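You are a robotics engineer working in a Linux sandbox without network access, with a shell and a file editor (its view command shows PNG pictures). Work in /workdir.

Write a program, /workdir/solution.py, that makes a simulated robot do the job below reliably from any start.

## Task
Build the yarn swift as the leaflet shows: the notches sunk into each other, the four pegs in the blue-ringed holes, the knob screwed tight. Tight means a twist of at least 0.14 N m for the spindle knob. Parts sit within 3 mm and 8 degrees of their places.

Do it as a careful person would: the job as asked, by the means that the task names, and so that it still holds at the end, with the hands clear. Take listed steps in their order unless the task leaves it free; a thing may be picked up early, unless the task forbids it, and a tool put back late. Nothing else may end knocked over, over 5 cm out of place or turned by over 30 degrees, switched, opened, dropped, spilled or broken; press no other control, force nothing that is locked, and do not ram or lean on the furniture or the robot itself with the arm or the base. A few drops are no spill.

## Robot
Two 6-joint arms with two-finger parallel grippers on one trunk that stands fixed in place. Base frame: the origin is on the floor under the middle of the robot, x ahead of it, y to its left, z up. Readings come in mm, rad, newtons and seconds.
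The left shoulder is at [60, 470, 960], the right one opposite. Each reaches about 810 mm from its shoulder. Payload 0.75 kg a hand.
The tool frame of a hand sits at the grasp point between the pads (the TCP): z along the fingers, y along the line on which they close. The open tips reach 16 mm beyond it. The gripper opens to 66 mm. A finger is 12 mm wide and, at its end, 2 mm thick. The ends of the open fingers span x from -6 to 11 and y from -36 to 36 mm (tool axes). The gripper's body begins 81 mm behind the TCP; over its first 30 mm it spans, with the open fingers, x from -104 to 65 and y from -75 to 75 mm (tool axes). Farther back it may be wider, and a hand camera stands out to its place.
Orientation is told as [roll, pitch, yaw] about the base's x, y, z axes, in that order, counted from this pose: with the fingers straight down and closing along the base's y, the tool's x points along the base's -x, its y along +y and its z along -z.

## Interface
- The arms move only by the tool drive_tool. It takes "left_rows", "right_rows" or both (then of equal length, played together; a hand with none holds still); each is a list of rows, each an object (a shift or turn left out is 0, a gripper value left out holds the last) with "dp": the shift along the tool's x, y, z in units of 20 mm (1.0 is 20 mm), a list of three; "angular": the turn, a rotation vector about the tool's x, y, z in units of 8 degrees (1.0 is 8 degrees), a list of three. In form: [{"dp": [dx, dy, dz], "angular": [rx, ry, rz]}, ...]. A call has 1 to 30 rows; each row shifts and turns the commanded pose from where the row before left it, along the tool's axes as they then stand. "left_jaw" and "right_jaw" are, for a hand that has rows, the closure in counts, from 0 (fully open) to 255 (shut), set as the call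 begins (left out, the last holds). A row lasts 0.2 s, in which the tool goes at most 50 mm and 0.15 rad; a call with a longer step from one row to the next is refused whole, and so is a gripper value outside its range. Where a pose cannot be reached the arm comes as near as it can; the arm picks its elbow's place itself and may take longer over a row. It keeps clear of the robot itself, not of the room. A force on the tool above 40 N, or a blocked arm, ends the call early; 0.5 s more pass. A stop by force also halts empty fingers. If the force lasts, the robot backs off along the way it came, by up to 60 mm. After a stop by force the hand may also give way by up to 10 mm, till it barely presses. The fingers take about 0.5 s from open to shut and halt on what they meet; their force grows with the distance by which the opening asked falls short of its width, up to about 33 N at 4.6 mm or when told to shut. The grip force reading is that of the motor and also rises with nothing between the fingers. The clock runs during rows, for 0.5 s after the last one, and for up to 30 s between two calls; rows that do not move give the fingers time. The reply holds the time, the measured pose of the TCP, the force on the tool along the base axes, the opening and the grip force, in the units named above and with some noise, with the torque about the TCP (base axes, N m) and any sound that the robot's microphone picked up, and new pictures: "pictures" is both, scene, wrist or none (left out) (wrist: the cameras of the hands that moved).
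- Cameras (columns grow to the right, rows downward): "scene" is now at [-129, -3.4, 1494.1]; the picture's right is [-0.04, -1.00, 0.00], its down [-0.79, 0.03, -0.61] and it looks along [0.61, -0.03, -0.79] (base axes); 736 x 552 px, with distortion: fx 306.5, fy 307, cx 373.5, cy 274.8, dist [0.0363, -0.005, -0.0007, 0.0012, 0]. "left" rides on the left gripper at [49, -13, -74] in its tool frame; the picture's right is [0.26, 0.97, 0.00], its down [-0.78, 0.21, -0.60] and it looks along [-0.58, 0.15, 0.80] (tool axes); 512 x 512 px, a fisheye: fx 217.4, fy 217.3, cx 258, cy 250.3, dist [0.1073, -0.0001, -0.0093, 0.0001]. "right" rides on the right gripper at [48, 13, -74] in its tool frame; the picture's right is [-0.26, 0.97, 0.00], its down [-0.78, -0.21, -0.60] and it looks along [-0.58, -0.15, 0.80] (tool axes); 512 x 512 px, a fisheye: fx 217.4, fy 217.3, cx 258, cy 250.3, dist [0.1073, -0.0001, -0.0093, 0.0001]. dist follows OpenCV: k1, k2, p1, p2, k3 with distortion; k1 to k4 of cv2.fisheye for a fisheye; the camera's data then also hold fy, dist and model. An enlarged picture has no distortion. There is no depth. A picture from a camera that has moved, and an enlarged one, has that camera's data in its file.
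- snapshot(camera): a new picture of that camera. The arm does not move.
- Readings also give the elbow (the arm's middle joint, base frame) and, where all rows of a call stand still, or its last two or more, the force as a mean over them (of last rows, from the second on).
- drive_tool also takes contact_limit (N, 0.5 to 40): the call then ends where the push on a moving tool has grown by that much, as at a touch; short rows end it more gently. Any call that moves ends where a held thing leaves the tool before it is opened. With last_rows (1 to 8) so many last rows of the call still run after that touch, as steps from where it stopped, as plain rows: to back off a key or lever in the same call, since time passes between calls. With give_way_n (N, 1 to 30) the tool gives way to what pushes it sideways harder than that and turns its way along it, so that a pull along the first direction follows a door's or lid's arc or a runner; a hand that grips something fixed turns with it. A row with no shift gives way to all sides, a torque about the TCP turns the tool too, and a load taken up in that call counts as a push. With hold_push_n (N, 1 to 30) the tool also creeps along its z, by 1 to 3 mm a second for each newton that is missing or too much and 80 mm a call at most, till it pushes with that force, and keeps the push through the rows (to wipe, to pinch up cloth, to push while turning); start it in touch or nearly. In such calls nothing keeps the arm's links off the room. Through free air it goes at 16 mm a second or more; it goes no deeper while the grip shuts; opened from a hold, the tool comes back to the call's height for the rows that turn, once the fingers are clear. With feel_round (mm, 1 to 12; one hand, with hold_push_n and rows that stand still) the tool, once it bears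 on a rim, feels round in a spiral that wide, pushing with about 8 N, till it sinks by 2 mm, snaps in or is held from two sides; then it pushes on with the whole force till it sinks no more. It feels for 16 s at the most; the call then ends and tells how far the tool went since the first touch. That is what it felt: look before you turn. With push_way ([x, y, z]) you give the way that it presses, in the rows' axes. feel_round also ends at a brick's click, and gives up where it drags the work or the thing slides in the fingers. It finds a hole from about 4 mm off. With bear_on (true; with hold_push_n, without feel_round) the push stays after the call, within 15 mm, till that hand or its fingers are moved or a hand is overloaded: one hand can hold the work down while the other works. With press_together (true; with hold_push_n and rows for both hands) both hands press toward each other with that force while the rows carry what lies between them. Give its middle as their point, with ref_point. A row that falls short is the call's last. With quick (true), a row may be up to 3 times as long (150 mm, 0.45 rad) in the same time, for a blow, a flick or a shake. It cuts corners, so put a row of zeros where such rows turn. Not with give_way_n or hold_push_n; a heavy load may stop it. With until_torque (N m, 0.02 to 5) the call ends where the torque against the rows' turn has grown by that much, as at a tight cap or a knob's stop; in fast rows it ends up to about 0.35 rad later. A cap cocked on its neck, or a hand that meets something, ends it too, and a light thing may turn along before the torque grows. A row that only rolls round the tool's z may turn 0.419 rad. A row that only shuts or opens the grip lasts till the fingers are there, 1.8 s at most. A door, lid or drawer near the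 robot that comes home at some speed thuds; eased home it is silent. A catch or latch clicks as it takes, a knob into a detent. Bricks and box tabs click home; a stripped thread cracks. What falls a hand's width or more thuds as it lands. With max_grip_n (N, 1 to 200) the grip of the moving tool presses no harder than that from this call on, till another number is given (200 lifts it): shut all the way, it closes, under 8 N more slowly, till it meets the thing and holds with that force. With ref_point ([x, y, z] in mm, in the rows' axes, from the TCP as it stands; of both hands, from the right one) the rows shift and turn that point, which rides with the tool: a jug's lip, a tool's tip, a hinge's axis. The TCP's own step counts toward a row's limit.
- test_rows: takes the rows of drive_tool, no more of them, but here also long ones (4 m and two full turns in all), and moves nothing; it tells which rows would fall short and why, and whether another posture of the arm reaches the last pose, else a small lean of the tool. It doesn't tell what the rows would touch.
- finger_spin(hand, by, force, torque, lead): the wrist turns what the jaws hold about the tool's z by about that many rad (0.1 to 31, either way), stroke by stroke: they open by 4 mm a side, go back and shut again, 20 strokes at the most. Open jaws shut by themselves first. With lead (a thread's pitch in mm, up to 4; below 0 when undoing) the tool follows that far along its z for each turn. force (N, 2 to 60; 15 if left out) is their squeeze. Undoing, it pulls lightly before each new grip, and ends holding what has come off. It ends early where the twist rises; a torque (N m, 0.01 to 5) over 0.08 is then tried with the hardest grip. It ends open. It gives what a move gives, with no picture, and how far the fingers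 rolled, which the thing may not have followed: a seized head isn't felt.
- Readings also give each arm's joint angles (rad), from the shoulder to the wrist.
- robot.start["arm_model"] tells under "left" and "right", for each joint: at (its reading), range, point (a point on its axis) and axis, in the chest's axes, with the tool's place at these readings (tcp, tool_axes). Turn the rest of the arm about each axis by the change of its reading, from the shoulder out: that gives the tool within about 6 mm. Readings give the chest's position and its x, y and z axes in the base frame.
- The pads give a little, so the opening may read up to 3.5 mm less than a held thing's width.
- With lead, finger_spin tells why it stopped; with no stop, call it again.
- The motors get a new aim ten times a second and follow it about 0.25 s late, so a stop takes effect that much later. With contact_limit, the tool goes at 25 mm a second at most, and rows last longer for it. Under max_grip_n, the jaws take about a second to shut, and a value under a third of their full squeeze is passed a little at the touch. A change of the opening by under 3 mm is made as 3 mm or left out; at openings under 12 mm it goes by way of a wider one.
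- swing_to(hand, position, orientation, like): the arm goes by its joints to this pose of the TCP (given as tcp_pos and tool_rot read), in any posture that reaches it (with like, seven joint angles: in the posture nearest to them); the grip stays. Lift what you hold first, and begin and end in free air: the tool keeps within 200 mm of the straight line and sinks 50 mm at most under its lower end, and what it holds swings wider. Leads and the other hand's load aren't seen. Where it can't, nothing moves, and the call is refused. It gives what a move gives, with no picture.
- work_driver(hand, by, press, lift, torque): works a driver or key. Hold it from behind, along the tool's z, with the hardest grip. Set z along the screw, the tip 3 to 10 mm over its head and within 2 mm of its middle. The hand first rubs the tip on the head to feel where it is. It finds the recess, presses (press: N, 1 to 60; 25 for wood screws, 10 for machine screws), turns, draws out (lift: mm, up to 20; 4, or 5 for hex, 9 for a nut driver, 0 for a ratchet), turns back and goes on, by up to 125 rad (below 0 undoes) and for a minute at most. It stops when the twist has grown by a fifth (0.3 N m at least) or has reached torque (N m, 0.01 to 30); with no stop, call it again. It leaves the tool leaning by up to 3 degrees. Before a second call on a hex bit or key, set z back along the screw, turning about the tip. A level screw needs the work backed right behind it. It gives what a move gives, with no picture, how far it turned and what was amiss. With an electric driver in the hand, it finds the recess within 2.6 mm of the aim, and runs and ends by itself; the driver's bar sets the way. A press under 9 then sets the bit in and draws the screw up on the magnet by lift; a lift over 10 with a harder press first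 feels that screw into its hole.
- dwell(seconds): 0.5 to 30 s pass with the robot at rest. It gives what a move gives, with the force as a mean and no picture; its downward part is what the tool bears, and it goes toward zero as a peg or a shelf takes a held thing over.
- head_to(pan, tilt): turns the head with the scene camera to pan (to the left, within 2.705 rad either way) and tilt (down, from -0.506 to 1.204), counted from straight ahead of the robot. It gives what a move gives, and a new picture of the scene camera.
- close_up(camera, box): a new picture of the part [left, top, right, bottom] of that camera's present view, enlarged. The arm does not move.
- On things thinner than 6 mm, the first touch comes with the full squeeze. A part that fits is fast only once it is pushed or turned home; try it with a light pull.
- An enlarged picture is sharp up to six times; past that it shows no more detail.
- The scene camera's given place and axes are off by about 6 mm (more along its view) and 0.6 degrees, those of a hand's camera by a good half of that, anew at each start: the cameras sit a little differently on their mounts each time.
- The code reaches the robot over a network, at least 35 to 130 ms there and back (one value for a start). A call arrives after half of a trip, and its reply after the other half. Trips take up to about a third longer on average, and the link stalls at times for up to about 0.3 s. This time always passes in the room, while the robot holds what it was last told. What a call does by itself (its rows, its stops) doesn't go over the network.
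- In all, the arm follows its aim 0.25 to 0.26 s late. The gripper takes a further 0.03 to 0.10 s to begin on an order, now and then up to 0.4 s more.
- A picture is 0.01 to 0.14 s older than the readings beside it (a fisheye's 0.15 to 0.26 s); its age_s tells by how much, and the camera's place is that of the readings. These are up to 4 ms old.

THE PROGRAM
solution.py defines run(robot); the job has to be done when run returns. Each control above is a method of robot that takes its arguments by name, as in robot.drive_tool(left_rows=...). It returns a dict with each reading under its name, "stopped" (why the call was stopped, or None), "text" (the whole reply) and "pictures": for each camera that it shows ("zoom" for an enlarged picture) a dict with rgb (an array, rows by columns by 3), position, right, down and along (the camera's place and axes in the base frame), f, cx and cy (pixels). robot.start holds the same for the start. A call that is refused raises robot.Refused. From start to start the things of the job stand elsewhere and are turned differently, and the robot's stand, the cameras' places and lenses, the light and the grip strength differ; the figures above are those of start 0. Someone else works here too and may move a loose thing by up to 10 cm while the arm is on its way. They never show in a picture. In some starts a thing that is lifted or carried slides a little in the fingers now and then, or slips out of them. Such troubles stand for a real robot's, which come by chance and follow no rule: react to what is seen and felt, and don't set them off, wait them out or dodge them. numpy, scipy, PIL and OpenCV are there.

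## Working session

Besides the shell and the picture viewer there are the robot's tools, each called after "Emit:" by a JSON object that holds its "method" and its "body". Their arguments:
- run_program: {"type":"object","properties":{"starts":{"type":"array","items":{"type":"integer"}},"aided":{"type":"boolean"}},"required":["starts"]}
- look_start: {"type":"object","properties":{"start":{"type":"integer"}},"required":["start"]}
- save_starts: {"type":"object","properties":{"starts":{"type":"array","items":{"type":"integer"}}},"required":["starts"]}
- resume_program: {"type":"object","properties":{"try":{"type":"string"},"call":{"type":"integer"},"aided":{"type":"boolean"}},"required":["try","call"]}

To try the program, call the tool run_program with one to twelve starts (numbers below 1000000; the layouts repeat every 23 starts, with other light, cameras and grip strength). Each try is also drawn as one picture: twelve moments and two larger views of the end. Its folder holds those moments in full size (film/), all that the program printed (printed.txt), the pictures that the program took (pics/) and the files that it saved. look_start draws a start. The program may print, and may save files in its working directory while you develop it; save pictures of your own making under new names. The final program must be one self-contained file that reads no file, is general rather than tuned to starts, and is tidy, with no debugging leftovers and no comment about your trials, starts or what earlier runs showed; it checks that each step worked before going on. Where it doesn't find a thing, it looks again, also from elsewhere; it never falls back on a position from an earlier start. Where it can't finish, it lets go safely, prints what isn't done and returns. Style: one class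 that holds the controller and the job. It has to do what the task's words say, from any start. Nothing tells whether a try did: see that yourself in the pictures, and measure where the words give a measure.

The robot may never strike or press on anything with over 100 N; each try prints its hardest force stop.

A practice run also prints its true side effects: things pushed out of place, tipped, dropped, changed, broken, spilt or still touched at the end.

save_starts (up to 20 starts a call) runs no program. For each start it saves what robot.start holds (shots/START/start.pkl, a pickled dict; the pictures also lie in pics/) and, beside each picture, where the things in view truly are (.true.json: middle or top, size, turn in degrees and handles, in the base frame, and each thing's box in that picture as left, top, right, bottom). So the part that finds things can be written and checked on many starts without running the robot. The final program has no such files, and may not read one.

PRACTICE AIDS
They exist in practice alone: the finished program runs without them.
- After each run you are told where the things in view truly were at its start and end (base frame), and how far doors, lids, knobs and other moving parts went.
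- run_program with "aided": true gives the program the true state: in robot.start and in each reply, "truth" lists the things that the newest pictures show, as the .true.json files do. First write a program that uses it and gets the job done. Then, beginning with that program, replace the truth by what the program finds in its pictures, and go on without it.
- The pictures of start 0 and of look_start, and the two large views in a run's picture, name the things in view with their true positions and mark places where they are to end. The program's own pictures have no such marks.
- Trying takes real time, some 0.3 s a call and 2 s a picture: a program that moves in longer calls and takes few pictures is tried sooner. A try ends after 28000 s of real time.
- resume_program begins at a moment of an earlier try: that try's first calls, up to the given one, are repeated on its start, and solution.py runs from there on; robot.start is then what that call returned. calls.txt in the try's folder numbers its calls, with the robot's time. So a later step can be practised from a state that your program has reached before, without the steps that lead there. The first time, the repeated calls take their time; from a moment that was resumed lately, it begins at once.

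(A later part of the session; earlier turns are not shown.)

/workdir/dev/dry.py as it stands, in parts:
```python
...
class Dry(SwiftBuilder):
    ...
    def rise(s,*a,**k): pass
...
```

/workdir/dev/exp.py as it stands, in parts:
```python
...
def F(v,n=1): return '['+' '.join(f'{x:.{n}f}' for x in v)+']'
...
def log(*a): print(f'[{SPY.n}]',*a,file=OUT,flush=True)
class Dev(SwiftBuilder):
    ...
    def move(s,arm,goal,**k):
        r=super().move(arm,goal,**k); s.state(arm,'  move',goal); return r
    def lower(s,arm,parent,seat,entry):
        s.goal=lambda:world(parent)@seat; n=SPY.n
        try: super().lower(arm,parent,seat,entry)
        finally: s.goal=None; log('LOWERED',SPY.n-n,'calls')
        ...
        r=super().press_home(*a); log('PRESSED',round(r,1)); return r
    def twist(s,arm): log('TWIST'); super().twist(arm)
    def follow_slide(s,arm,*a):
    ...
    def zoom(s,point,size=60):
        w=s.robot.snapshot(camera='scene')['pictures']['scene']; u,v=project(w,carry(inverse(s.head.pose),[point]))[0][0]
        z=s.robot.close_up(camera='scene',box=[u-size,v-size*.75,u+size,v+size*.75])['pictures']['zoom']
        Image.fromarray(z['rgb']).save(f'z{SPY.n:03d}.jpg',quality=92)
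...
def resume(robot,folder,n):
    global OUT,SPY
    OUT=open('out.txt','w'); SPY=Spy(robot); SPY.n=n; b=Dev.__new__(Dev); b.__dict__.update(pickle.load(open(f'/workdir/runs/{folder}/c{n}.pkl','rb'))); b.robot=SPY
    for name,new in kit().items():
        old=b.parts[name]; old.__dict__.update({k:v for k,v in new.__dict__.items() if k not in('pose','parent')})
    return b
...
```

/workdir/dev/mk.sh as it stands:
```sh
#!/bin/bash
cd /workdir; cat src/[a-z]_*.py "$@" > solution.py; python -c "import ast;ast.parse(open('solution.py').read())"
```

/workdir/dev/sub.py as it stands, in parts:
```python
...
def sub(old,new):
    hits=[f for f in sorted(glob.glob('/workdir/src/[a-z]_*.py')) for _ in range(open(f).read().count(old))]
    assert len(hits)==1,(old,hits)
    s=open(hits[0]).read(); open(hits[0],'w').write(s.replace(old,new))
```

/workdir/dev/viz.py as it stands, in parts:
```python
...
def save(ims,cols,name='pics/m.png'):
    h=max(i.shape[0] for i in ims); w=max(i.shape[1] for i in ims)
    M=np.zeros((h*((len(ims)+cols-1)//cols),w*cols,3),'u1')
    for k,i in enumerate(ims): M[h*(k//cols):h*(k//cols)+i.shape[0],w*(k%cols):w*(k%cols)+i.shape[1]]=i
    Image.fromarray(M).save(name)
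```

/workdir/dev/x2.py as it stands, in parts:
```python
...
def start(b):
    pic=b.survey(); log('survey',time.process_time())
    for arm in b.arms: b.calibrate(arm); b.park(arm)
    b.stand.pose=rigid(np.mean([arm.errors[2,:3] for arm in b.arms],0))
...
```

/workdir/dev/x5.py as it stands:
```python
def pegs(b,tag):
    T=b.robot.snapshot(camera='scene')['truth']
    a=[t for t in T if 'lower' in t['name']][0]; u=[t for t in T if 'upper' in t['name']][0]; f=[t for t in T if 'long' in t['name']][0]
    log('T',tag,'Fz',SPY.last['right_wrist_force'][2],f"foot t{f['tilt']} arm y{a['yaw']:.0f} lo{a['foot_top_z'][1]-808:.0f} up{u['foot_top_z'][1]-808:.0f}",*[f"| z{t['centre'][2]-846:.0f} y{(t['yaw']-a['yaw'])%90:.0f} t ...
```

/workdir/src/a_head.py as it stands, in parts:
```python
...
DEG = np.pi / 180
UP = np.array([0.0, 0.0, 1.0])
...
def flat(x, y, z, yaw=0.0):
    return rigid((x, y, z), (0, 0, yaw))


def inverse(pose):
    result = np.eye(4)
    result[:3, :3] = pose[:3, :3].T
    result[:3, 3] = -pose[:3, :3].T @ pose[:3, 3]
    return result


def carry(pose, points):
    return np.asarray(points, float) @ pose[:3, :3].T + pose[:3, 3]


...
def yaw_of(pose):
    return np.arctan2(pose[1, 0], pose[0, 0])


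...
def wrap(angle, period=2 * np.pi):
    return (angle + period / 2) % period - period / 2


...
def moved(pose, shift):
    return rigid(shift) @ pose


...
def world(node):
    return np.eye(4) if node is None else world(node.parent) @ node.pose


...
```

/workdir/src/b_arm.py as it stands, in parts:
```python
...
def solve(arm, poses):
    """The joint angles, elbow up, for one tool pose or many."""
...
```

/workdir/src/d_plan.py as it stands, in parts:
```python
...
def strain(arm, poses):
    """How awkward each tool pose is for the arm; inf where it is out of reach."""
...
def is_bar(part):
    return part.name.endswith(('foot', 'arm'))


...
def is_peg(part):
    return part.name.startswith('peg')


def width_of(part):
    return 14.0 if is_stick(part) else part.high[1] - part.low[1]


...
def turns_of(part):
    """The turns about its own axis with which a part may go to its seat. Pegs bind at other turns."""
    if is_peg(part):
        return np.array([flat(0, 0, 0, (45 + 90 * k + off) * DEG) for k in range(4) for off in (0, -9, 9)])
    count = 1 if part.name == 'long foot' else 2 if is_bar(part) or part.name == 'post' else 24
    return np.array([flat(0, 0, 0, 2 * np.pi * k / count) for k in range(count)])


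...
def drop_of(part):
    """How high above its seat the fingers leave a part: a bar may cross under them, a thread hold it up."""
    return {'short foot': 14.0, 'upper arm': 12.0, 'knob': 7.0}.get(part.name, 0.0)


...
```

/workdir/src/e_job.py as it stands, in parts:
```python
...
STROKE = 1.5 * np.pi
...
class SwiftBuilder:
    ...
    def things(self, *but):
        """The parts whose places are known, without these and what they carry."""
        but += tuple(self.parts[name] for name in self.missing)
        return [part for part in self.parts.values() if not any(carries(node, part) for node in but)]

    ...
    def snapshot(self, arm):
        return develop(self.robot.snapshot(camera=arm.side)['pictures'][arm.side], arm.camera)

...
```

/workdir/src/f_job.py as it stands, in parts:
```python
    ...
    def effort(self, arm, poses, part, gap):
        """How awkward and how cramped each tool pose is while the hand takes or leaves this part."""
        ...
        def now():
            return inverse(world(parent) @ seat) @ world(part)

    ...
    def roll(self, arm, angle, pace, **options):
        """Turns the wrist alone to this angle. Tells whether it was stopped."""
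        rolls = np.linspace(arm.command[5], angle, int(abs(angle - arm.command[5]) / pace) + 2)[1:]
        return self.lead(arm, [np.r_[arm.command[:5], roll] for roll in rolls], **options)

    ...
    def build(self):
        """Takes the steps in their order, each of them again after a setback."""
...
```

```bash
cd /workdir && cp -r src dev/src_1445 && cat dev/sub.py && cat > /tmp/e1.py <<'E'
import sys; sys.path.insert(0,'dev')
from sub import sub
sub('''    """The turns about its own axis with which a part may go to its seat. Pegs bind at other turns."""
    if is_peg(part):
        return np.array([flat(0, 0, 0, (45 + 90 * k + off) * DEG) for k in range(4) for off in (0, -9, 9)])
    count = 1 if part.name == 'long foot' else 2 if is_bar(part) or part.name == 'post' else 24
    return np.array([flat(0, 0, 0, 2 * np.pi * k / count) for k in range(count)])
''','''    """The turns about its own axis that a part may have on its seat."""
    count = 1 if part.name == 'long foot' else 2 if is_bar(part) or part.name == 'post' else 8 if is_peg(part) else 24
    return np.array([flat(0, 0, 0, 2 * np.pi * k / count) for k in range(count)])


def with_twist(cost):
    """The cost of each of a peg's turns. It slides in at every other one, and a twist to the next wedges it."""
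    return (cost + np.minimum(np.roll(cost, 1, -1), np.roll(cost, -1, -1))) / 2 + np.tile([np.inf, 0], 4)
''')
sub('''            total = cost[:, None] + self.effort(arm, poses, part, width_of(part) + 6).reshape(len(grips), -1)
''','''            total = cost[:, None] + self.effort(arm, poses, part, width_of(part) + 6).reshape(len(grips), -1)
            total = with_twist(total) if is_peg(part) else total
''')
sub('''    def best_turn(self, arm, seat, turns):
        """Which of these turns of the held part suits the arm best at this seat."""
        part = arm.held
        poses = moved(seat @ turns @ inverse(part.pose), (drop_of(part) + 3) * UP)
        cost = np.minimum(self.effort(arm, poses, part, arm.gap + 6), 50) + np.minimum(strain(arm, poses), 500)
        if part.name == 'knob':
            cost = np.abs(solve(arm, poses)[:, 5] + STROKE / 2)
        return turns[cost.argmin()]
''','''    def hardship(self, arm, places):
        """How badly each of these places of the held part suits the arm."""
        poses = moved(places @ inverse(arm.held.pose), (drop_of(arm.held) + 3) * UP)
        if arm.held.name == 'knob':
            return np.abs(solve(arm, poses)[:, 5] + STROKE / 2)
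        return np.minimum(self.effort(arm, poses, arm.held, arm.gap + 6), 50) + np.minimum(strain(arm, poses), 500)

    def best_turn(self, arm, seat):
        turns = turns_of(arm.held)
        cost = self.hardship(arm, seat @ turns)
        return turns[(with_twist(cost) if is_peg(arm.held) else cost).argmin()]
''')
sub('''        pegs = [peg for peg in self.things() if is_peg(peg) and peg.name not in self.done]
''','''        pegs = [peg for peg in self.things() if is_peg(peg) and peg.parent is self.block]
''')
sub('''    def twist(self, arm):
        """Turns a peg that binds in its hole by an eighth of a turn."""
        part, place = arm.held, world(arm.held)
        turn = self.best_turn(arm, place, np.array([flat(0, 0, 0, sign * np.pi / 4) for sign in (1, -1)]))
        arm.hold = part.pose = part.pose @ inverse(turn)
        self.move(arm, place @ inverse(part.pose), free=False)
''','''    def twist(self, arm, place):
        """Turns the held peg in its hole by an eighth of a turn, which wedges it if it is free and frees it if not."""
        part, turns = arm.held, np.array([flat(0, 0, 0, sign * np.pi / 4) for sign in (1, -1)])
        arm.hold = part.pose = part.pose @ inverse(turns[self.hardship(arm, place @ turns).argmin()])
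        self.move(arm, place @ inverse(part.pose), free=False)

    def wedge(self, arm, parent, seat):
        """Makes the held peg fast in its hole, and swings the arms by it till they stand as the leaflet shows."""
        sunk, cross = moved(seat, -1.5 * UP), self.parts['lower arm']
        self.move(arm, world(parent) @ sunk @ inverse(arm.held.pose), step=4, free=False)
        self.twist(arm, world(parent) @ sunk)
        for _ in range(12):
            seen = carry(inverse(self.foot.pose), world(arm.held)[:3, 3]), (inverse(self.foot.pose) @ world(parent) @ seat)[:3, 3]
            cross.pose = flat(0, 0, 0, np.arctan2(*seen[0][1::-1]) - np.arctan2(*seen[1][1::-1])) @ cross.pose
            off = wrap(yaw_of(cross.pose) - np.pi / 4, np.pi)
            if abs(off) < 2.5 * DEG:
                break
            cross.pose = flat(0, 0, 0, -np.clip(off, -0.15, 0.15)) @ cross.pose
            self.move(arm, world(parent) @ sunk @ inverse(arm.held.pose), step=6, free=False)
''')
sub('''            self.twist(arm)
        self.rise(arm, 30''','''            self.twist(arm, world(part))
        self.rise(arm, 30''')
sub('''        part, end, offset = arm.held, drop_of(arm.held), np.eye(4)
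''','''        part, offset = arm.held, np.eye(4)
        end = -4.5 if is_peg(part) and parent is not self.block else drop_of(part)
''')
sub('''            if is_peg(part) and now()[2, 3] < entry - 8:
                self.twist(arm)
''','''            if is_peg(part) and attempt % 2 and now()[2, 3] < entry - 8:
                self.twist(arm, world(part))
''')
sub('''            seat = seat @ self.best_turn(arm, world(parent) @ seat, turns_of(part))
            self.lower(arm, parent, seat, entry)
''','''            seat = seat @ self.best_turn(arm, world(parent) @ seat)
            self.lower(arm, parent, seat, entry)
        if is_peg(part):
            self.wedge(arm, parent, seat)
''')
E
python /tmp/e1.py; sed -i "s/def twist(s,arm): log('TWIST'); super().twist(arm)/def twist(s,arm,place): log('TWIST'); super().twist(arm,place)/" dev/exp.py
grep -n "STEP peg 1" runs/035_start*/out.txt
cat > dev/x8.py <<'E'
class Dev(Dev):
    def release(s,arm,parent):
        pegs(s,'before'); super().release(arm,parent); pegs(s,'after')
    def wedge(s,*a):
        pegs(s,'sunk'); super().wedge(*a)
def run(robot):
    t=robot.start['t']
    for folder,n,tt in STATES:
        if abs(tt-t)<1.5: return resume(robot,folder,n).build()
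import glob,re
STATES=[(f.split('/')[-2],int(m[1]),float(m[2])) for f in glob.glob('/workdir/runs/035*/out.txt') for m in re.finditer(r'\[(\d+)\] STEP peg 1 t ([\d.]+)',open(f).read())]
E
dev/mk.sh dev/exp.py dev/x5.py dev/x8.py
```

```text
import glob
def sub(old,new):
    hits=[f for f in sorted(glob.glob('/workdir/src/[a-z]_*.py')) for _ in range(open(f).read().count(old))]
    assert len(hits)==1,(old,hits)
    s=open(hits[0]).read(); open(hits[0],'w').write(s.replace(old,new))
runs/035_start24/out.txt:298:[268] STEP peg 1 t 537.5
runs/035_start25/out.txt:343:[315] STEP peg 1 t 640.2
runs/035_start25/out.txt:587:[432] STEP peg 1 t 936.9
runs/035_start25/out.txt:636:[454] STEP peg 1 t 1008.1
runs/035_start25/out.txt:701:[476] STEP peg 1 t 1082.9
runs/035_start25/out.txt:761:[499] STEP peg 1 t 1161.3
runs/035_start25/out.txt:818:[521] STEP peg 1 t 1238.2
runs/035_start25/out.txt:871:[543] STEP peg 1 t 1314.4
runs/035_start41/out.txt:325:[290] STEP peg 1 t 558.6
```

Emit:
{"method": "resume_program", "body": {"try": "035_start24", "call": 268, "aided": true}}

```text
start 24: the program ran to its end; ended at 733 s after 129 calls; force stops 0; side effects: none; picture: runs/041_start24/film.png
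truly, at the start (base frame, mm): long swift foot middle [437.0, -93.0, 785.0], turned -14.0 degrees; short swift foot middle [452.0, 125.0, 750.0], turned -19.0 degrees; tall spacer middle [605.0, -222.0, 755.0], turned -146.0 degrees; lower swift arm middle [490.0, 446.0, 749.0], turned 125.0 degrees; upper swift arm middle [506.0, 270.0, 749.0], turned 1.0 degrees; nylon washer middle [367.0, -406.0, 745.0], turned 141.0 degrees; skein peg middle [601.0, -315.0, 802.0], turned -96.0 degrees; skein peg middle [597.0, -358.0, 802.0], turned -96.0 degrees; skein peg middle [593.0, -401.0, 802.0], turned -96.0 degrees; skein peg middle [588.0, -444.0, 802.0], turned -96.0 degrees; yarn guide post middle [584.0, -486.0, 810.0], turned -96.0 degrees; spindle knob middle [451.0, -378.0, 751.0], turned 118.0 degrees; peg block middle [593.0, -401.0, 752.0], turned -96.0 degrees
truly, at the end (base frame, mm): long swift foot middle [365.0, -64.0, 785.0], turned -85.0 degrees; short swift foot middle [361.0, -24.0, 750.0], turned 5.0 degrees; tall spacer middle [361.0, -24.0, 775.0], turned -151.0 degrees; lower swift arm middle [361.0, -24.0, 799.0], turned -37.0 degrees; upper swift arm middle [362.0, -24.0, 799.0], turned 52.0 degrees; nylon washer middle [362.0, -24.0, 813.0], turned 61.0 degrees; skein peg middle [448.0, -90.0, 847.0], turned -38.0 degrees; skein peg middle [273.0, 42.0, 847.0], turned -36.0 degrees; skein peg middle [428.0, 61.0, 847.0], turned 50.0 degrees; skein peg middle [294.0, -110.0, 847.0], turned -40.0 degrees; yarn guide post middle [376.0, -205.0, 806.0], turned 95.0 degrees; spindle knob middle [361.0, -24.0, 830.0], turned -57.0 degrees
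The swift is built.
```

Emit:
{"method": "resume_program", "body": {"try": "035_start41", "call": 290, "aided": true}}

```text
start 41: the program ran to its end; ended at 769 s after 139 calls; force stops 0; side effects: none; picture: runs/042_start41/film.png
truly, at the start (base frame, mm): long swift foot middle [532.0, -5.0, 785.0], turned 95.0 degrees; short swift foot middle [630.0, 17.0, 750.0], turned -106.0 degrees; tall spacer middle [614.0, -215.0, 755.0], turned 17.0 degrees; lower swift arm middle [599.0, 450.0, 749.0], turned 18.0 degrees; upper swift arm middle [538.0, 264.0, 749.0], turned 20.0 degrees; nylon washer middle [375.0, -158.0, 745.0], turned 136.0 degrees; skein peg middle [560.0, -279.0, 802.0], turned -75.0 degrees; skein peg middle [571.0, -321.0, 802.0], turned -75.0 degrees; skein peg middle [582.0, -362.0, 802.0], turned -75.0 degrees; skein peg middle [593.0, -404.0, 802.0], turned -75.0 degrees; yarn guide post middle [604.0, -446.0, 810.0], turned -75.0 degrees; spindle knob middle [486.0, -224.0, 751.0], turned 23.0 degrees
truly, at the end (base frame, mm): long swift foot middle [405.0, -49.0, 785.0], turned -27.0 degrees; short swift foot middle [369.0, -30.0, 750.0], turned -117.0 degrees; lower swift arm middle [369.0, -30.0, 799.0], turned 16.0 degrees; upper swift arm middle [369.0, -30.0, 799.0], turned -74.0 degrees; nylon washer middle [369.0, -31.0, 813.0], turned 103.0 degrees; skein peg middle [474.0, 0.0, 847.0], turned 14.0 degrees; skein peg middle [265.0, -61.0, 847.0], turned 14.0 degrees; skein peg middle [400.0, -136.0, 847.0], turned 107.0 degrees; skein peg middle [338.0, 74.0, 847.0], turned 18.0 degrees; yarn guide post middle [532.0, -113.0, 806.0], turned -42.0 degrees; spindle knob middle [369.0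, -31.0, 830.0], turned 122.0 degrees
The swift is built.
```

```bash
cd /workdir && grep -hE "\] T |TWIST|LOWERED|RELEASE|SLIDE|SETB|END|STEP" runs/041_start24/out.txt runs/042_start41/out.txt | grep -v "T after" | cut -c1-150; tail -32 runs/042_start41/out.txt | cut -c1-200
```

```text
[268] STEP peg 1 t 537.5
[284] LOWERED 7 calls
[285] T sunk Fz 3.5 foot t0 arm y-39 lo7 up1 | z-3 y45 t1
[286] TWIST
[288] T before Fz -1.8 foot t0 arm y-38 lo2 up1 | z0 y88 t2
[288] RELEASE peg 1 [-0.3 0.0 -0.5 0.2 -0.6 134.3]
[292] STEP peg 2 t 570.4
[308] LOWERED 8 calls
[309] T sunk Fz 3.9 foot t0 arm y-39 lo7 up1 | z6 y89 t4 | z-3 y46 t2
[310] TWIST
[312] T before Fz 0.0 foot t0 arm y-39 lo0 up0 | z1 y89 t2 | z0 y1 t1
[312] RELEASE peg 2 [0.4 0.0 -0.6 0.1 0.2 -134.5]
[316] STEP peg 3 t 607.5
[335] LOWERED 8 calls
[336] T sunk Fz 4.0 foot t0 arm y-39 lo1 up8 | z1 y89 t2 | z1 y1 t1 | z-4 y46 t1
[337] TWIST
[339] T before Fz -0.2 foot t0 arm y-37 lo0 up3 | z1 y88 t2 | z1 y1 t1 | z-1 y88 t1
[339] RELEASE peg 3 [0.4 0.0 -0.3 0.1 -0.2 133.4]
[343] STEP peg 4 t 646.9
[360] LOWERED 7 calls
[361] T sunk Fz 5.0 foot t0 arm y-37 lo0 up9 | z1 y89 t2 | z1 y1 t2 | z7 y89 t4 | z-4 y45 t1
[362] TWIST
[365] T before Fz 1.0 foot t0 arm y-37 lo0 up5 | z1 y89 t2 | z0 y1 t1 | z4 y87 t3 | z-2 y87 t1
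[365] RELEASE peg 4 [-0.3 0.0 -2.5 0.2 -0.0 43.4]
[369] STEP post t 686.9
[377] SLIDE post [-1.3 -0.1 1.6 -0.0 1.5 0.0]
[386] LOWERED 9 calls
[387] T before Fz 1.9 foot t0 arm y-37 lo0 up0 | z1 y89 t2 | z1 y1 t1 | z1 y87 t1 | z1 y87 t2
[387] RELEASE post [0.2 -0.7 1.5 -0.1 0.2 0.0]
[391] STEP final check t 723.4
[397] END [] t 732.6 cpu 11 arms 48.3
[290] STEP peg 1 t 558.6
[300] SLIDE peg 1 [1.0 -0.2 2.6 0.0 0.8 -0.0]
[308] LOWERED 10 calls
[309] T sunk Fz 2.4 foot t0 arm y19 lo7 up1 | z-3 y45 t1
[310] TWIST
[312] T before Fz 0.7 foot t0 arm y21 lo2 up1 | z0 y88 t1
[312] RELEASE peg 1 [-0.7 -0.0 -1.2 0.2 0.1 134.0]
[316] STEP peg 2 t 592.3
[337] LOWERED 9 calls
[338] T sunk Fz 4.7 foot t0 arm y20 lo8 up2 | z6 y88 t4 | z-4 y46 t0
[339] TWIST
[342] T before Fz 1.4 foot t0 arm y18 lo5 up1 | z4 y88 t3 | z-2 y87 t1
[342] RELEASE peg 2 [0.0 -0.0 -3.0 0.1 0.2 134.4]
[346] STEP peg 3 t 636.5
[364] LOWERED 10 calls
[365] T sunk Fz 2.8 foot t0 arm y19 lo0 up7 | z1 y88 t2 | z1 y87 t0 | z-4 y44 t1
[366] TWIST
[368] T before Fz -0.7 foot t0 arm y18 lo0 up3 | z1 y88 t1 | z1 y87 t0 | z-1 y0 t1
[368] RELEASE peg 3 [-0.4 -0.0 -1.4 0.1 0.0 45.1]
[372] STEP peg 4 t 680.3
[391] LOWERED 9 calls
[392] T sunk Fz 3.8 foot t0 arm y17 lo0 up7 | z1 y88 t1 | z1 y87 t0 | z6 y0 t2 | z-3 y46 t1
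[393] TWIST
[395] T before Fz 0.7 foot t0 arm y16 lo0 up4 | z1 y88 t2 | z0 y88 t0 | z-1 y2 t1
[395] RELEASE peg 4 [-0.2 -0.0 -2.0 -0.1 0.1 -44.4]
[399] STEP post t 722.8
[418] LOWERED 10 calls
[419] T before Fz 2.9 foot t0 arm y16 lo0 up0 | z1 y88 t1 | z1 y88 t0 | z1 y1 t0 | z1 y2 t1
[419] RELEASE post [0.6 0.1 1.1 0.1 0.2 179.8]
[423] STEP final check t 759.0
[429] END [] t 768.3 cpu 12 arms 43.6
[404] look right hand [-0.0 -0.1 -0.2 0.0 -0.0 -0.0] | block 0.98 [0.0 -0.2 -0.0 0.0 0.0 -0.0] | lower arm 0.60 [0.0 -0.0 0.0 -0.0 -0.0 -0.1] 
[405]   move [0.2 0.8 0.8 0.0 0.0 0.2] F [1 0 2] gap 38.4
[406]   gap  F [-0 1 1] gap 12.6
[407]   move [-0.8 0.6 -1.1 0.2 0.2 0.3] F [0 0 -3] gap 12.6
[408] look right hand [0.1 -0.3 0.4 -0.0 -0.0 -0.0] | post 0.99 [-0.2 0.1 -0.3 0.6 0.2 0.0] | lower arm 0.81 [0.0 -0.0 0.0 0.0 -0.0 -0.1] 
[409] travel [-1.0 2.4 -0.7 -0.1 0.3 0.2] F [-1 -0 1] gap 12.6 h [2.2 -1.5 35.3]
[410] look right hand [-0.1 0.0 -0.1 0.1 0.0 -0.0] | long foot 1.00 [1.3 -0.6 0.0 -0.0 0.0 -0.1] | post 1.00 [-0.2 0.3 0.5 -0.1 0.0 -0.0] | lower arm 0.81 [0.1 -0.0 -0.0 -0.2 -0.0 1.2] 
[411]   move [0.6 -1.2 -1.8 -0.1 -0.0 -0.1] F [0 2 0] gap 12.6 h [-1.2 0.9 18.2]
[412] look right hand [-0.0 -0.0 -0.2 0.1 0.0 -0.0] | post 0.97 [0.0 0.0 0.0 0.0 -0.0 0.0] | lower arm 0.48 [0.1 -0.0 0.0 -0.0 0.0 -0.2] 
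[413]   move [1.8 -0.5 1.9 0.1 -0.2 0.1] F [1 1 -2] gap 12.6 h [-1.9 -0.5 21.9]
[414]   move [0.9 0.1 1.1 0.1 -0.3 -0.0] F [1 -0 -1] gap 12.6 h [-0.9 -0.7 21.1]
[415]   move [0.4 -0.1 1.0 0.1 0.1 -0.2] F [-2 -0 0] gap 12.6 h [-0.3 -0.1 21.0]
[416]   move [0.2 -0.4 1.1 -0.1 0.2 -0.3] F [0 0 2] gap 12.6 h [-0.2 0.5 13.1]
[417]   move [0.5 -0.4 1.4 -0.1 0.1 -0.2] F [1 1 1] gap 12.6 h [-0.6 0.2 5.5]
[418]   move [0.6 -0.1 3.1 -0.1 0.1 -0.2] F [-0 -2 3] gap 12.6 h [-0.6 -0.1 1.1]
[418] LOWERED 10 calls
[419] T before Fz 2.9 foot t0 arm y16 lo0 up0 | z1 y88 t1 | z1 y88 t0 | z1 y1 t0 | z1 y2 t1
[419] RELEASE post [0.6 0.1 1.1 0.1 0.2 179.8]
[420]   gap  F [-0 -0 1] gap 26.5
[421] T after Fz 1.0 foot t0 arm y16 lo0 up0 | z1 y88 t1 | z1 y88 t0 | z1 y1 t0 | z1 y2 t1
[422]   move [-0.4 0.2 -0.3 0.1 0.1 0.3] F [1 0 -2] gap 26.5
[423] look right hand [-0.0 0.0 -0.1 0.0 -0.0 -0.0] | long foot 1.00 [0.2 -0.6 -0.0 -0.0 0.0 0.2] | lower arm 0.82 [0.0 -0.0 0.0 -0.1 0.0 0.0] 
[423]   locate post long foot [1.00 52.00] [-0.1 -0.3 -0.7 0.6 0.3 0.0] at [541 -116 743]
[423] STEP final check t 759.0
[425] travel [-0.7 3.4 -1.4 0.2 -0.4 -0.0] F [2 -1 0] gap 26.5
[429] SURVEY missing set() cpu 11
[429]   locate post long foot [1.00 35.00] [-0.1 -0.0 -1.3 0.1 -0.2 0.0] at [540 -116 743]
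[429]   locate peg 1 lower arm [0.98 52.00] [0.1 -0.1 1.2 -0.5 0.6 0.0] at [483 -2 794]
[429]   locate peg 2 lower arm [0.97 29.00] [0.1 -0.2 0.2 0.1 -0.2 -0.0] at [273 -63 793]
[429]   locate peg 3 upper arm [0.98 52.00] [-0.2 0.1 0.9 0.2 -0.4 0.0] at [408 -138 793]
[429]   locate peg 4 upper arm [0.98 58.00] [-0.3 -0.7 0.9 -0.2 0.9 0.0] at [347 73 794]
[429] END [] t 768.3 cpu 12 arms 43.6
```

View /workdir/runs/042_start41/film.png

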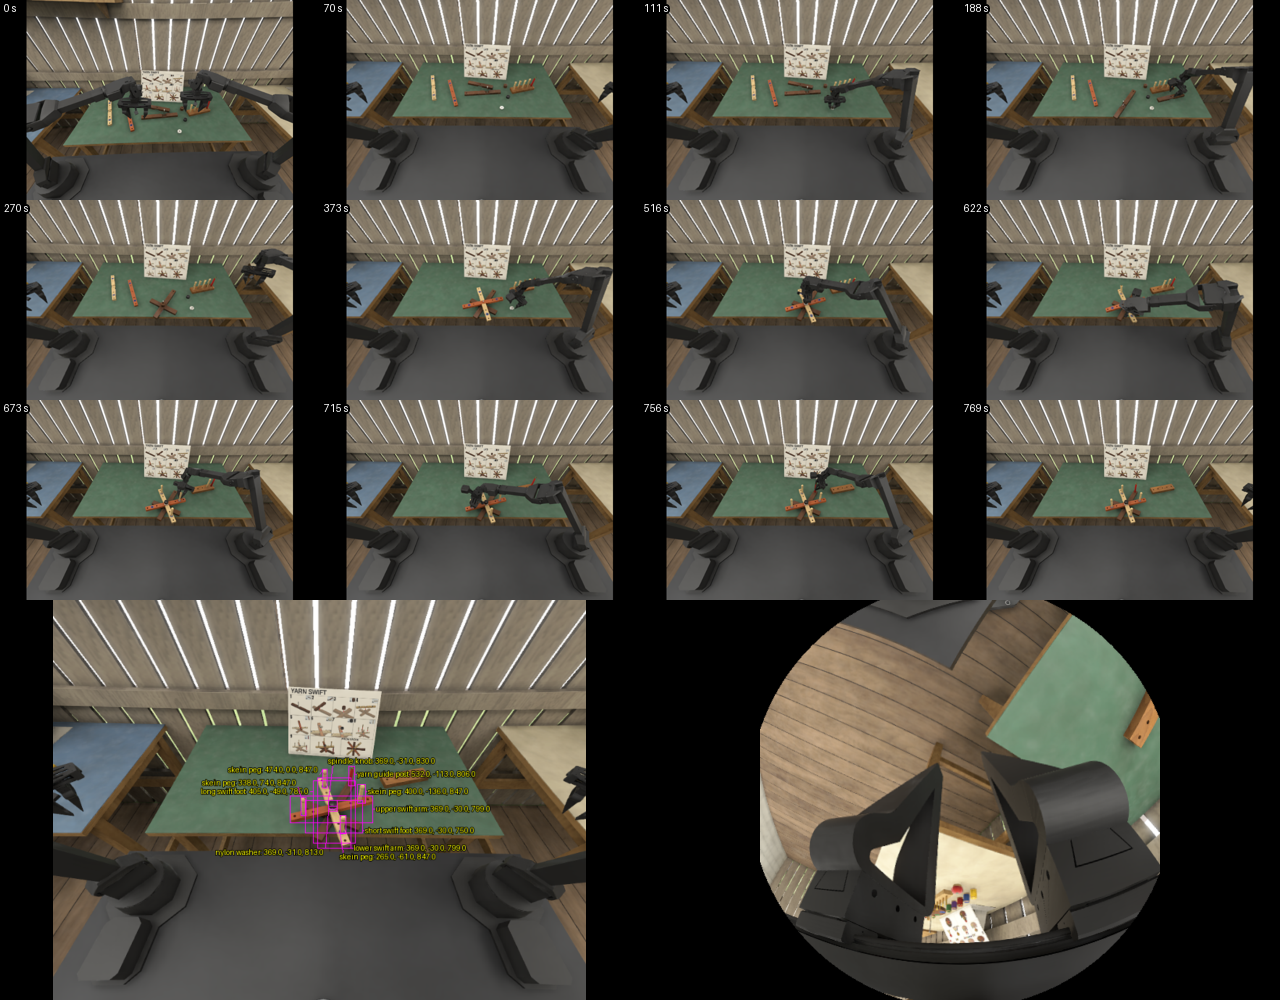

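```bash
cd /workdir && cat > dev/x9.py <<'E'
def post(b,tag):
    T=b.robot.snapshot(camera='scene')['truth']
    log('P',tag,*[f"| {t['name'][:10]} {F(t['centre'],0)} y{t['yaw']:.0f} t{t['tilt']}" for t in T if 'post' in t['name'] or 'long' in t['name']],'model',round(yaw_of(world(b.parts['post']))/DEG))
class Dev(Dev):
    def set_gap(s,arm,gap):
        post(s,'before gap'); super().set_gap(arm,gap); post(s,'after gap')
    def move(s,*a,**k):
        super().move(*a,**k); post(s,'move')
def run(robot):
    b=resume(robot,'042_start41',399); b.zoom(world(b.parts['post'])[:3,3]+(0,0,100),30); b.build(); b.zoom(world(b.parts['post'])[:3,3]+(0,0,100),30)
E
python - <<'E'
import sys; sys.path.insert(0,'/workdir/dev')
from sub import sub
sub('''        sunk, cross = moved(seat, -1.5 * UP), self.parts['lower arm']''','''        sunk, cross = moved(seat, -0.3 * UP), self.parts['lower arm']''')
E
dev/mk.sh dev/exp.py dev/x9.py; head -3 runs/042_start41/calls.txt; tail -2 runs/042_start41/calls.txt | cut -c1-200
```

```text
1 0.8 s swing_to
2 1.6 s swing_to
3 8.1 s drive_tool
428 768.4 s close_up
429 768.5 s close_up
```

Emit:
{"method": "resume_program", "body": {"try": "042_start41", "call": 399, "aided": true}}

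```text
start 41: the program ran to its end; ended at 1408 s after 949 calls; force stops 0; side effects: sw guide is still touched; picture: runs/043_start41/film.png
truly, at the start (base frame, mm): long swift foot middle [532.0, -5.0, 785.0], turned 95.0 degrees; short swift foot middle [630.0, 17.0, 750.0], turned -106.0 degrees; tall spacer middle [614.0, -215.0, 755.0], turned 17.0 degrees; lower swift arm middle [599.0, 450.0, 749.0], turned 18.0 degrees; upper swift arm middle [538.0, 264.0, 749.0], turned 20.0 degrees; nylon washer middle [375.0, -158.0, 745.0], turned 136.0 degrees; skein peg middle [560.0, -279.0, 802.0], turned -75.0 degrees; skein peg middle [571.0, -321.0, 802.0], turned -75.0 degrees; skein peg middle [582.0, -362.0, 802.0], turned -75.0 degrees; skein peg middle [593.0, -404.0, 802.0], turned -75.0 degrees; yarn guide post middle [604.0, -446.0, 810.0], turned -75.0 degrees; spindle knob middle [486.0, -224.0, 751.0], turned 23.0 degrees
truly, at the end (base frame, mm): long swift foot middle [406.0, -49.0, 785.0], turned -26.0 degrees; short swift foot middle [369.0, -31.0, 750.0], turned -117.0 degrees; lower swift arm middle [370.0, -31.0, 799.0], turned 17.0 degrees; upper swift arm middle [370.0, -31.0, 799.0], turned -73.0 degrees; nylon washer middle [369.0, -31.0, 813.0], turned 104.0 degrees; skein peg middle [473.0, 0.0, 848.0], turned 15.0 degrees; skein peg middle [265.0, -63.0, 847.0], turned 15.0 degrees; skein peg middle [402.0, -135.0, 847.0], turned 99.0 degrees; skein peg middle [337.0, 73.0, 847.0], turned 17.0 degrees; yarn guide post middle [608.0, -444.0, 831.0], turned -91.0 degrees; spindle knob middle [370.0, -31.0, 830.0], turned 123.0 degrees; peg block middle [582.0, -361.0, 752.0], turned -76.0 degrees
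post: the post does not go down
post: the post does not go down
post: the right hand was stopped on its way
post: the post does not go down
post: the post does not go down
post: the post does not go down
The right hand is not clear: the post does not go down
Not done: post, final check
```

```bash
cd /workdir; head -70 runs/043_start41/out.txt | cut -c1-210
```

```text
[401] STEP post t 723.1
[401] TAKE post right cost 0.5 at [-0 -0 52] z [0.20 -0.35 -0.91] cpu 1
[403] travel [0.3 0.3 2.0 -0.0 -0.1 -0.2] F [1 0 1] gap 38.4
[404] look right hand [0.0 -0.1 -0.1 0.0 -0.0 -0.0] | block 1.00 [-0.4 -0.4 0.0 0.0 -0.0 0.0] | lower arm 0.88 [0.0 -0.0 -0.0 0.0 0.0 -0.3] 
[405]   move [0.4 0.1 0.1 -0.2 0.0 -0.2] F [1 0 2] gap 38.4
[406] P move | long swift [405 -49 785] y-27 t0 | yarn guide [602 -446 810] y-75 t0 model 104
[407] look right hand [-0.1 -0.0 -0.2 0.0 -0.0 0.0] | block 0.98 [-0.2 0.0 -0.0 0.0 0.0 0.1] | lower arm 0.70 [-0.0 -0.0 -0.0 0.0 0.0 -0.5] 
[408]   move [0.1 1.5 0.7 0.1 0.2 0.3] F [0 0 1] gap 38.4
[409] P move | long swift [405 -49 785] y-27 t0 | yarn guide [602 -446 810] y-75 t0 model 105
[410]   move [-0.3 0.2 1.0 -0.3 -0.1 0.1] F [3 -0 -1] gap 38.4
[411] P move | long swift [405 -49 785] y-27 t0 | yarn guide [602 -446 810] y-75 t0 model 105
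[412] P before gap | long swift [405 -49 785] y-27 t0 | yarn guide [602 -446 810] y-75 t0 model 105
[413]   gap  F [5 -0 -1] gap 12.6
[414] P after gap | long swift [405 -49 785] y-27 t0 | yarn guide [602 -446 810] y-75 t0 model 105
[415]   move [-0.9 0.8 -1.4 0.1 0.2 0.4] F [-0 1 -1] gap 12.6
[416] P move | long swift [405 -49 785] y-27 t0 | yarn guide [601 -446 839] y-75 t0 model 105
[417] look right hand [0.1 -0.2 0.3 -0.0 -0.0 0.0] | post 0.98 [-0.1 -0.6 -0.5 0.3 0.3 0.0] | lower arm 0.80 [-0.0 0.0 -0.0 0.0 0.0 -0.1] 
[418] travel [0.3 2.8 0.6 0.0 -0.4 -0.0] F [1 0 1] gap 12.6 h [0.6 -2.9 36.6]
[419] look right hand [-0.1 0.0 -0.2 0.1 0.0 -0.0] | long foot 0.99 [1.3 -0.1 -0.0 -0.0 0.0 -0.1] | post 1.00 [-0.3 0.6 0.7 0.2 0.1 0.0] | lower arm 0.68 [0.1 -0.1 -0.0 -0.1 -0.0 1.4] 
[420]   move [2.0 -1.4 0.5 0.0 -0.4 -0.1] F [0 -0 0] gap 12.6 h [-2.8 0.2 20.5]
[421] P move | long swift [405 -49 785] y-27 t0 | yarn guide [533 -115 826] y-27 t1 model 153
[422] look right hand [-0.1 0.1 -0.1 0.1 0.0 -0.0] | post 1.00 [-0.0 0.2 0.1 0.2 0.0 0.0] | lower arm 0.75 [0.0 -0.0 0.0 -0.0 0.0 -0.1] 
[423]   move [-1.2 -0.3 -1.9 0.1 0.5 -0.2] F [-2 -1 0] gap 12.6 h [1.4 1.0 18.1]
[424] P move | long swift [405 -49 785] y-27 t0 | yarn guide [530 -115 823] y-27 t1 model 153
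[425]   move [0.9 -0.9 -0.6 -0.2 -0.0 0.1] F [1 0 -2] gap 12.6 h [-1.3 0.6 19.4]
[426] P move | long swift [405 -49 785] y-27 t0 | yarn guide [532 -115 825] y-27 t1 model 153
[427]   move [-0.1 0.2 0.5 0.3 0.1 -0.0] F [6 3 -1] gap 12.6 h [0.4 -0.3 20.5]
[428] P move | long swift [405 -49 785] y-27 t0 | yarn guide [532 -114 826] y-27 t1 model 153
[429]   move [0.9 -0.2 4.1 0.1 -0.4 -0.1] F [-4 -2 6] gap 12.6 h [-1.2 -0.5 15.6]
[430] P move | long swift [405 -49 785] y-27 t0 | yarn guide [532 -114 821] y-27 t1 model 153
[431]   move [1.4 3.3 8.4 0.5 -0.3 -0.2] F [-2 -2 7] gap 12.6 h [0.2 -4.2 15.0]
[432] P move | long swift [405 -49 785] y-27 t0 | yarn guide [533 -110 821] y-30 t3 model 152
[433]   move [0.3 0.1 0.1 -0.1 -0.0 0.0] F [3 1 -3] gap 12.6 h [-0.0 -4.3 22.1]
[434] P move | long swift [405 -49 785] y-27 t0 | yarn guide [533 -110 828] y-30 t4 model 152
[435] SLIDE post [-1.5 -0.4 0.8 -0.1 2.9 0.0]
[435] look right hand [-0.1 -0.0 -0.1 0.0 0.0 -0.0] | long foot 0.97 [-0.3 -0.4 -0.0 0.0 0.0 0.1] | post 0.98 [-0.3 0.5 -0.4 1.9 0.8 0.0] | lower arm 0.65 [0.1 -0.0 -0.0 -0.0 -0.0 0.0] 
[436]   move [1.3 0.4 0.0 -0.1 -0.0 -0.3] F [5 4 -3] gap 12.6 h [-1.1 -0.8 20.0]
[437] P move | long swift [405 -49 785] y-27 t0 | yarn guide [533 -114 826] y-30 t2 model 153
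[438]   move [-0.2 -0.0 0.4 -0.1 0.0 0.2] F [2 2 -2] gap 12.6 h [0.1 0.2 20.4]
[439] P move | long swift [405 -49 785] y-27 t0 | yarn guide [531 -114 826] y-30 t2 model 153
[440]   move [-0.2 1.5 4.7 0.1 0.0 0.1] F [-1 -1 5] gap 12.6 h [1.0 -1.4 16.1]
[441] P move | long swift [405 -49 785] y-27 t0 | yarn guide [531 -113 822] y-31 t3 model 153
[442]   move [-0.5 5.6 6.5 0.8 -0.1 0.4] F [-1 2 5] gap 12.6 h [3.3 -5.6 13.7]
[443] P move | long swift [405 -49 785] y-27 t0 | yarn guide [530 -108 820] y-37 t7 model 153
[444]   move [-0.5 0.1 -0.6 0.0 -0.2 0.3] F [1 2 -3] gap 12.6 h [3.7 -5.5 21.4]
[445] P move | long swift [405 -49 785] y-28 t0 | yarn guide [530 -108 827] y-37 t7 model 154
[446] SLIDE post [-1.4 -0.0 1.0 1.0 3.4 -0.5]
[446] look right hand [-0.0 0.0 -0.0 0.0 0.0 -0.0] | long foot 0.95 [0.2 -0.3 0.0 0.0 0.0 -0.5] | post 0.87 [-1.6 0.8 -0.3 2.4 2.7 -0.0] | lower arm 0.53 [0.0 -0.0 0.0 -0.0 0.0 0.4] 
[447]   move [0.3 -0.4 0.3 -0.1 -0.4 0.2] F [6 3 -3] gap 12.6 h [0.6 0.1 20.2]
[448] P move | long swift [405 -49 785] y-28 t0 | yarn guide [530 -117 826] y-38 t4 model 153
[449]   move [0.7 0.4 4.7 0.4 -0.1 -0.4] F [-3 -2 6] gap 12.6 h [1.1 -1.1 16.0]
[450] P move | long swift [405 -49 785] y-28 t0 | yarn guide [530 -116 822] y-39 t5 model 152
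[451]   move [1.7 2.4 8.7 0.6 -0.4 -0.5] F [-6 -2 8] gap 12.6 h [1.0 -3.7 15.7]
[452] P move | long swift [405 -49 785] y-28 t0 | yarn guide [531 -113 822] y-41 t6 model 152
[453]   move [-0.2 0.2 -1.3 0.0 -0.1 0.0] F [0 0 -2] gap 12.6 h [1.2 -3.9 20.7]
[454] P move | long swift [405 -49 785] y-28 t0 | yarn guide [531 -113 827] y-41 t6 model 152
[455] look right hand [-0.1 0.0 -0.1 0.0 0.0 -0.0] | long foot 0.95 [-0.2 0.3 -0.0 0.0 0.0 -0.1] | post 0.87 [-0.2 1.6 0.0 2.2 0.3 0.0] | lower arm 0.64 [0.0 -0.1 -0.0 -0.0 -0.0 0.0] 
[456]   move [0.3 0.7 0.8 -0.0 -0.1 0.2] F [6 3 -2] gap 12.6 h [-1.5 -0.8 20.8]
[457] P move | long swift [405 -49 785] y-28 t0 | yarn guide [532 -117 827] y-40 t5 model 152
[458]   move [0.2 0.5 0.2 -0.0 -0.1 0.0] F [5 2 -2] gap 12.6 h [-1.5 -0.6 20.2]
[459] P move | long swift [405 -49 785] y-28 t0 | yarn guide [532 -117 826] y-40 t5 model 152
[460]   move [-0.2 0.7 4.8 0.2 0.2 -0.2] F [-2 -2 6] gap 12.2 h [-0.7 -0.6 16.0]
[461] P move | long swift [405 -49 785] y-28 t0 | yarn guide [532 -117 822] y-41 t5 model 152
[462]   move [0.6 2.2 8.5 0.8 0.2 -0.6] F [-4 -2 12] gap 12.6 h [-0.6 -2.9 15.6]
[463] P move | long swift [405 -49 785] y-28 t0 | yarn guide [532 -116 822] y-41 t6 model 152
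[464]   move [0.3 -0.1 -0.7 0.0 -0.1 0.0] F [3 2 -3] gap 12.6 h [-0.9 -3.0 21.3]
[465] P move | long swift [405 -49 785] y-28 t0 | yarn guide [533 -116 828] y-41 t6 model 152
[466] look right hand [-0.0 0.0 -0.0 0.0 0.0 -0.0] | long foot 0.93 [0.0 -0.1 -0.0 0.0 0.0 0.1] | post 0.82 [0.2 -0.7 -0.2 -0.3 -0.1 0.0] | lower arm 0.73 [-0.0 -0.0 -0.0 0.0 0.0 0.2] 
[467]   move [-0.6 -0.4 -0.6 -0.1 0.0 -0.2] F [4 2 -2] gap 12.6 h [0.3 2.2 19.4]
[468] P move | long swift [405 -49 785] y-28 t0 | yarn guide [529 -119 826] y-41 t8 model 152
```

```bash
cd /workdir && cat dev/mont.py; ls runs/043_start41/*.jpg | head -30; python - <<'E'
from PIL import Image
import glob
fs=['o422','o435','o455','o466']
ims=[Image.open(f'runs/043_start41/{f}.jpg').crop((234,230,534,560)).resize((600,660),Image.LANCZOS) for f in fs]
W=Image.new('RGB',(1200,1320))
for i,im in enumerate(ims): W.paste(im,(600*(i%2),660*(i//2)))
W.save('/tmp/m.jpg',quality=90)
E
```

```text
import sys
from PIL import Image
out=sys.argv[1]; cols=int(sys.argv[2]); sc=float(sys.argv[3]); fs=sys.argv[4:]
ims=[Image.open(f).convert('RGB') for f in fs]
ims=[i.resize((int(i.width*sc),int(i.height*sc)),Image.LANCZOS) for i in ims]
w=max(i.width for i in ims);h=max(i.height for i in ims)
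M=Image.new('RGB',(w*cols,h*((len(ims)+cols-1)//cols)))
for k,i in enumerate(ims): M.paste(i,(w*(k%cols),h*(k//cols)))
M.save(out)
runs/043_start41/o1003.jpg
runs/043_start41/o1012.jpg
runs/043_start41/o1021.jpg
runs/043_start41/o1030.jpg
runs/043_start41/o1039.jpg
runs/043_start41/o1048.jpg
runs/043_start41/o1057.jpg
runs/043_start41/o1066.jpg
runs/043_start41/o1077.jpg
runs/043_start41/o1086.jpg
runs/043_start41/o1102.jpg
runs/043_start41/o1105.jpg
runs/043_start41/o1118.jpg
runs/043_start41/o1129.jpg
runs/043_start41/o1138.jpg
runs/043_start41/o1149.jpg
runs/043_start41/o1158.jpg
runs/043_start41/o1169.jpg
runs/043_start41/o1178.jpg
runs/043_start41/o1187.jpg
runs/043_start41/o1196.jpg
runs/043_start41/o1205.jpg
runs/043_start41/o1214.jpg
runs/043_start41/o1226.jpg
runs/043_start41/o1229.jpg
runs/043_start41/o1242.jpg
runs/043_start41/o1251.jpg
runs/043_start41/o1262.jpg
runs/043_start41/o1271.jpg
runs/043_start41/o1280.jpg
```

View /tmp/m.jpg

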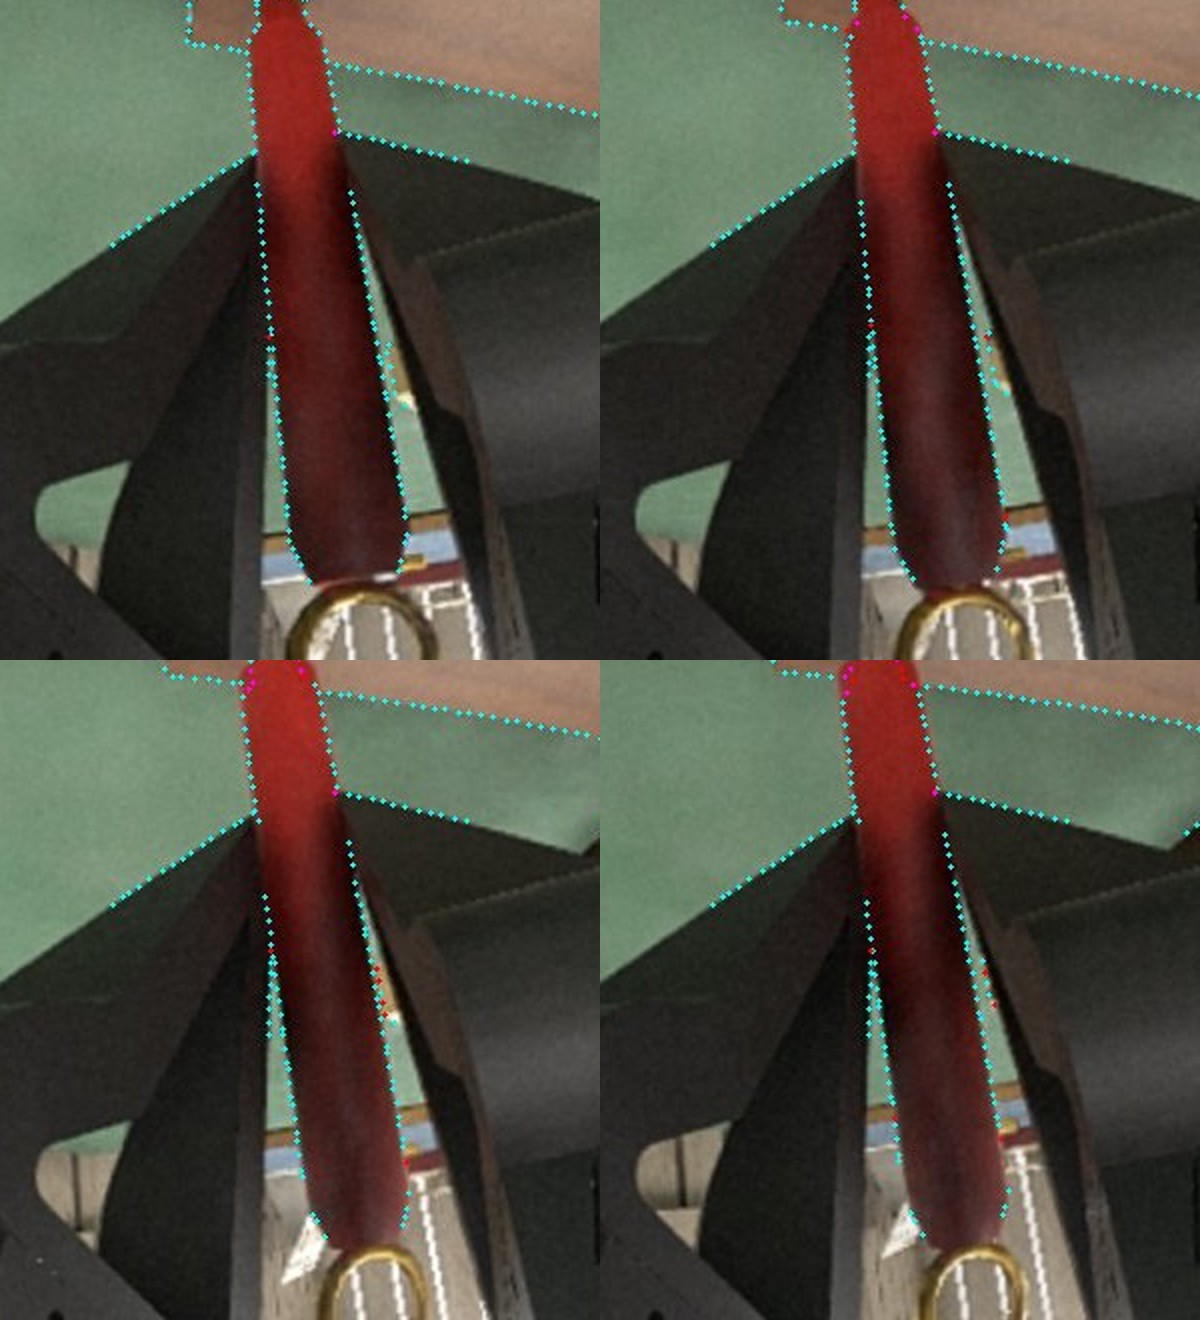

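```bash
cd /workdir && ls runs/043_start41/pics | head -12; python - <<'E'
from PIL import Image
import glob
fs=['o419','o422','o435','o446','o455','o466']
ims=[Image.open(f'runs/043_start41/{f}.jpg').crop((310,150,450,290)).resize((420,420),Image.LANCZOS) for f in fs]
W=Image.new('RGB',(1260,840))
for i,im in enumerate(ims): W.paste(im,(420*(i%3),420*(i//3)))
W.save('/tmp/m.jpg',quality=90)
E
```

```text
1000_scene.json
1000_scene.png
1002_scene.json
1002_scene.png
1003_right.json
1003_right.png
1005_scene.json
1005_scene.png
1007_scene.json
1007_scene.png
1009_scene.json
1009_scene.png
```

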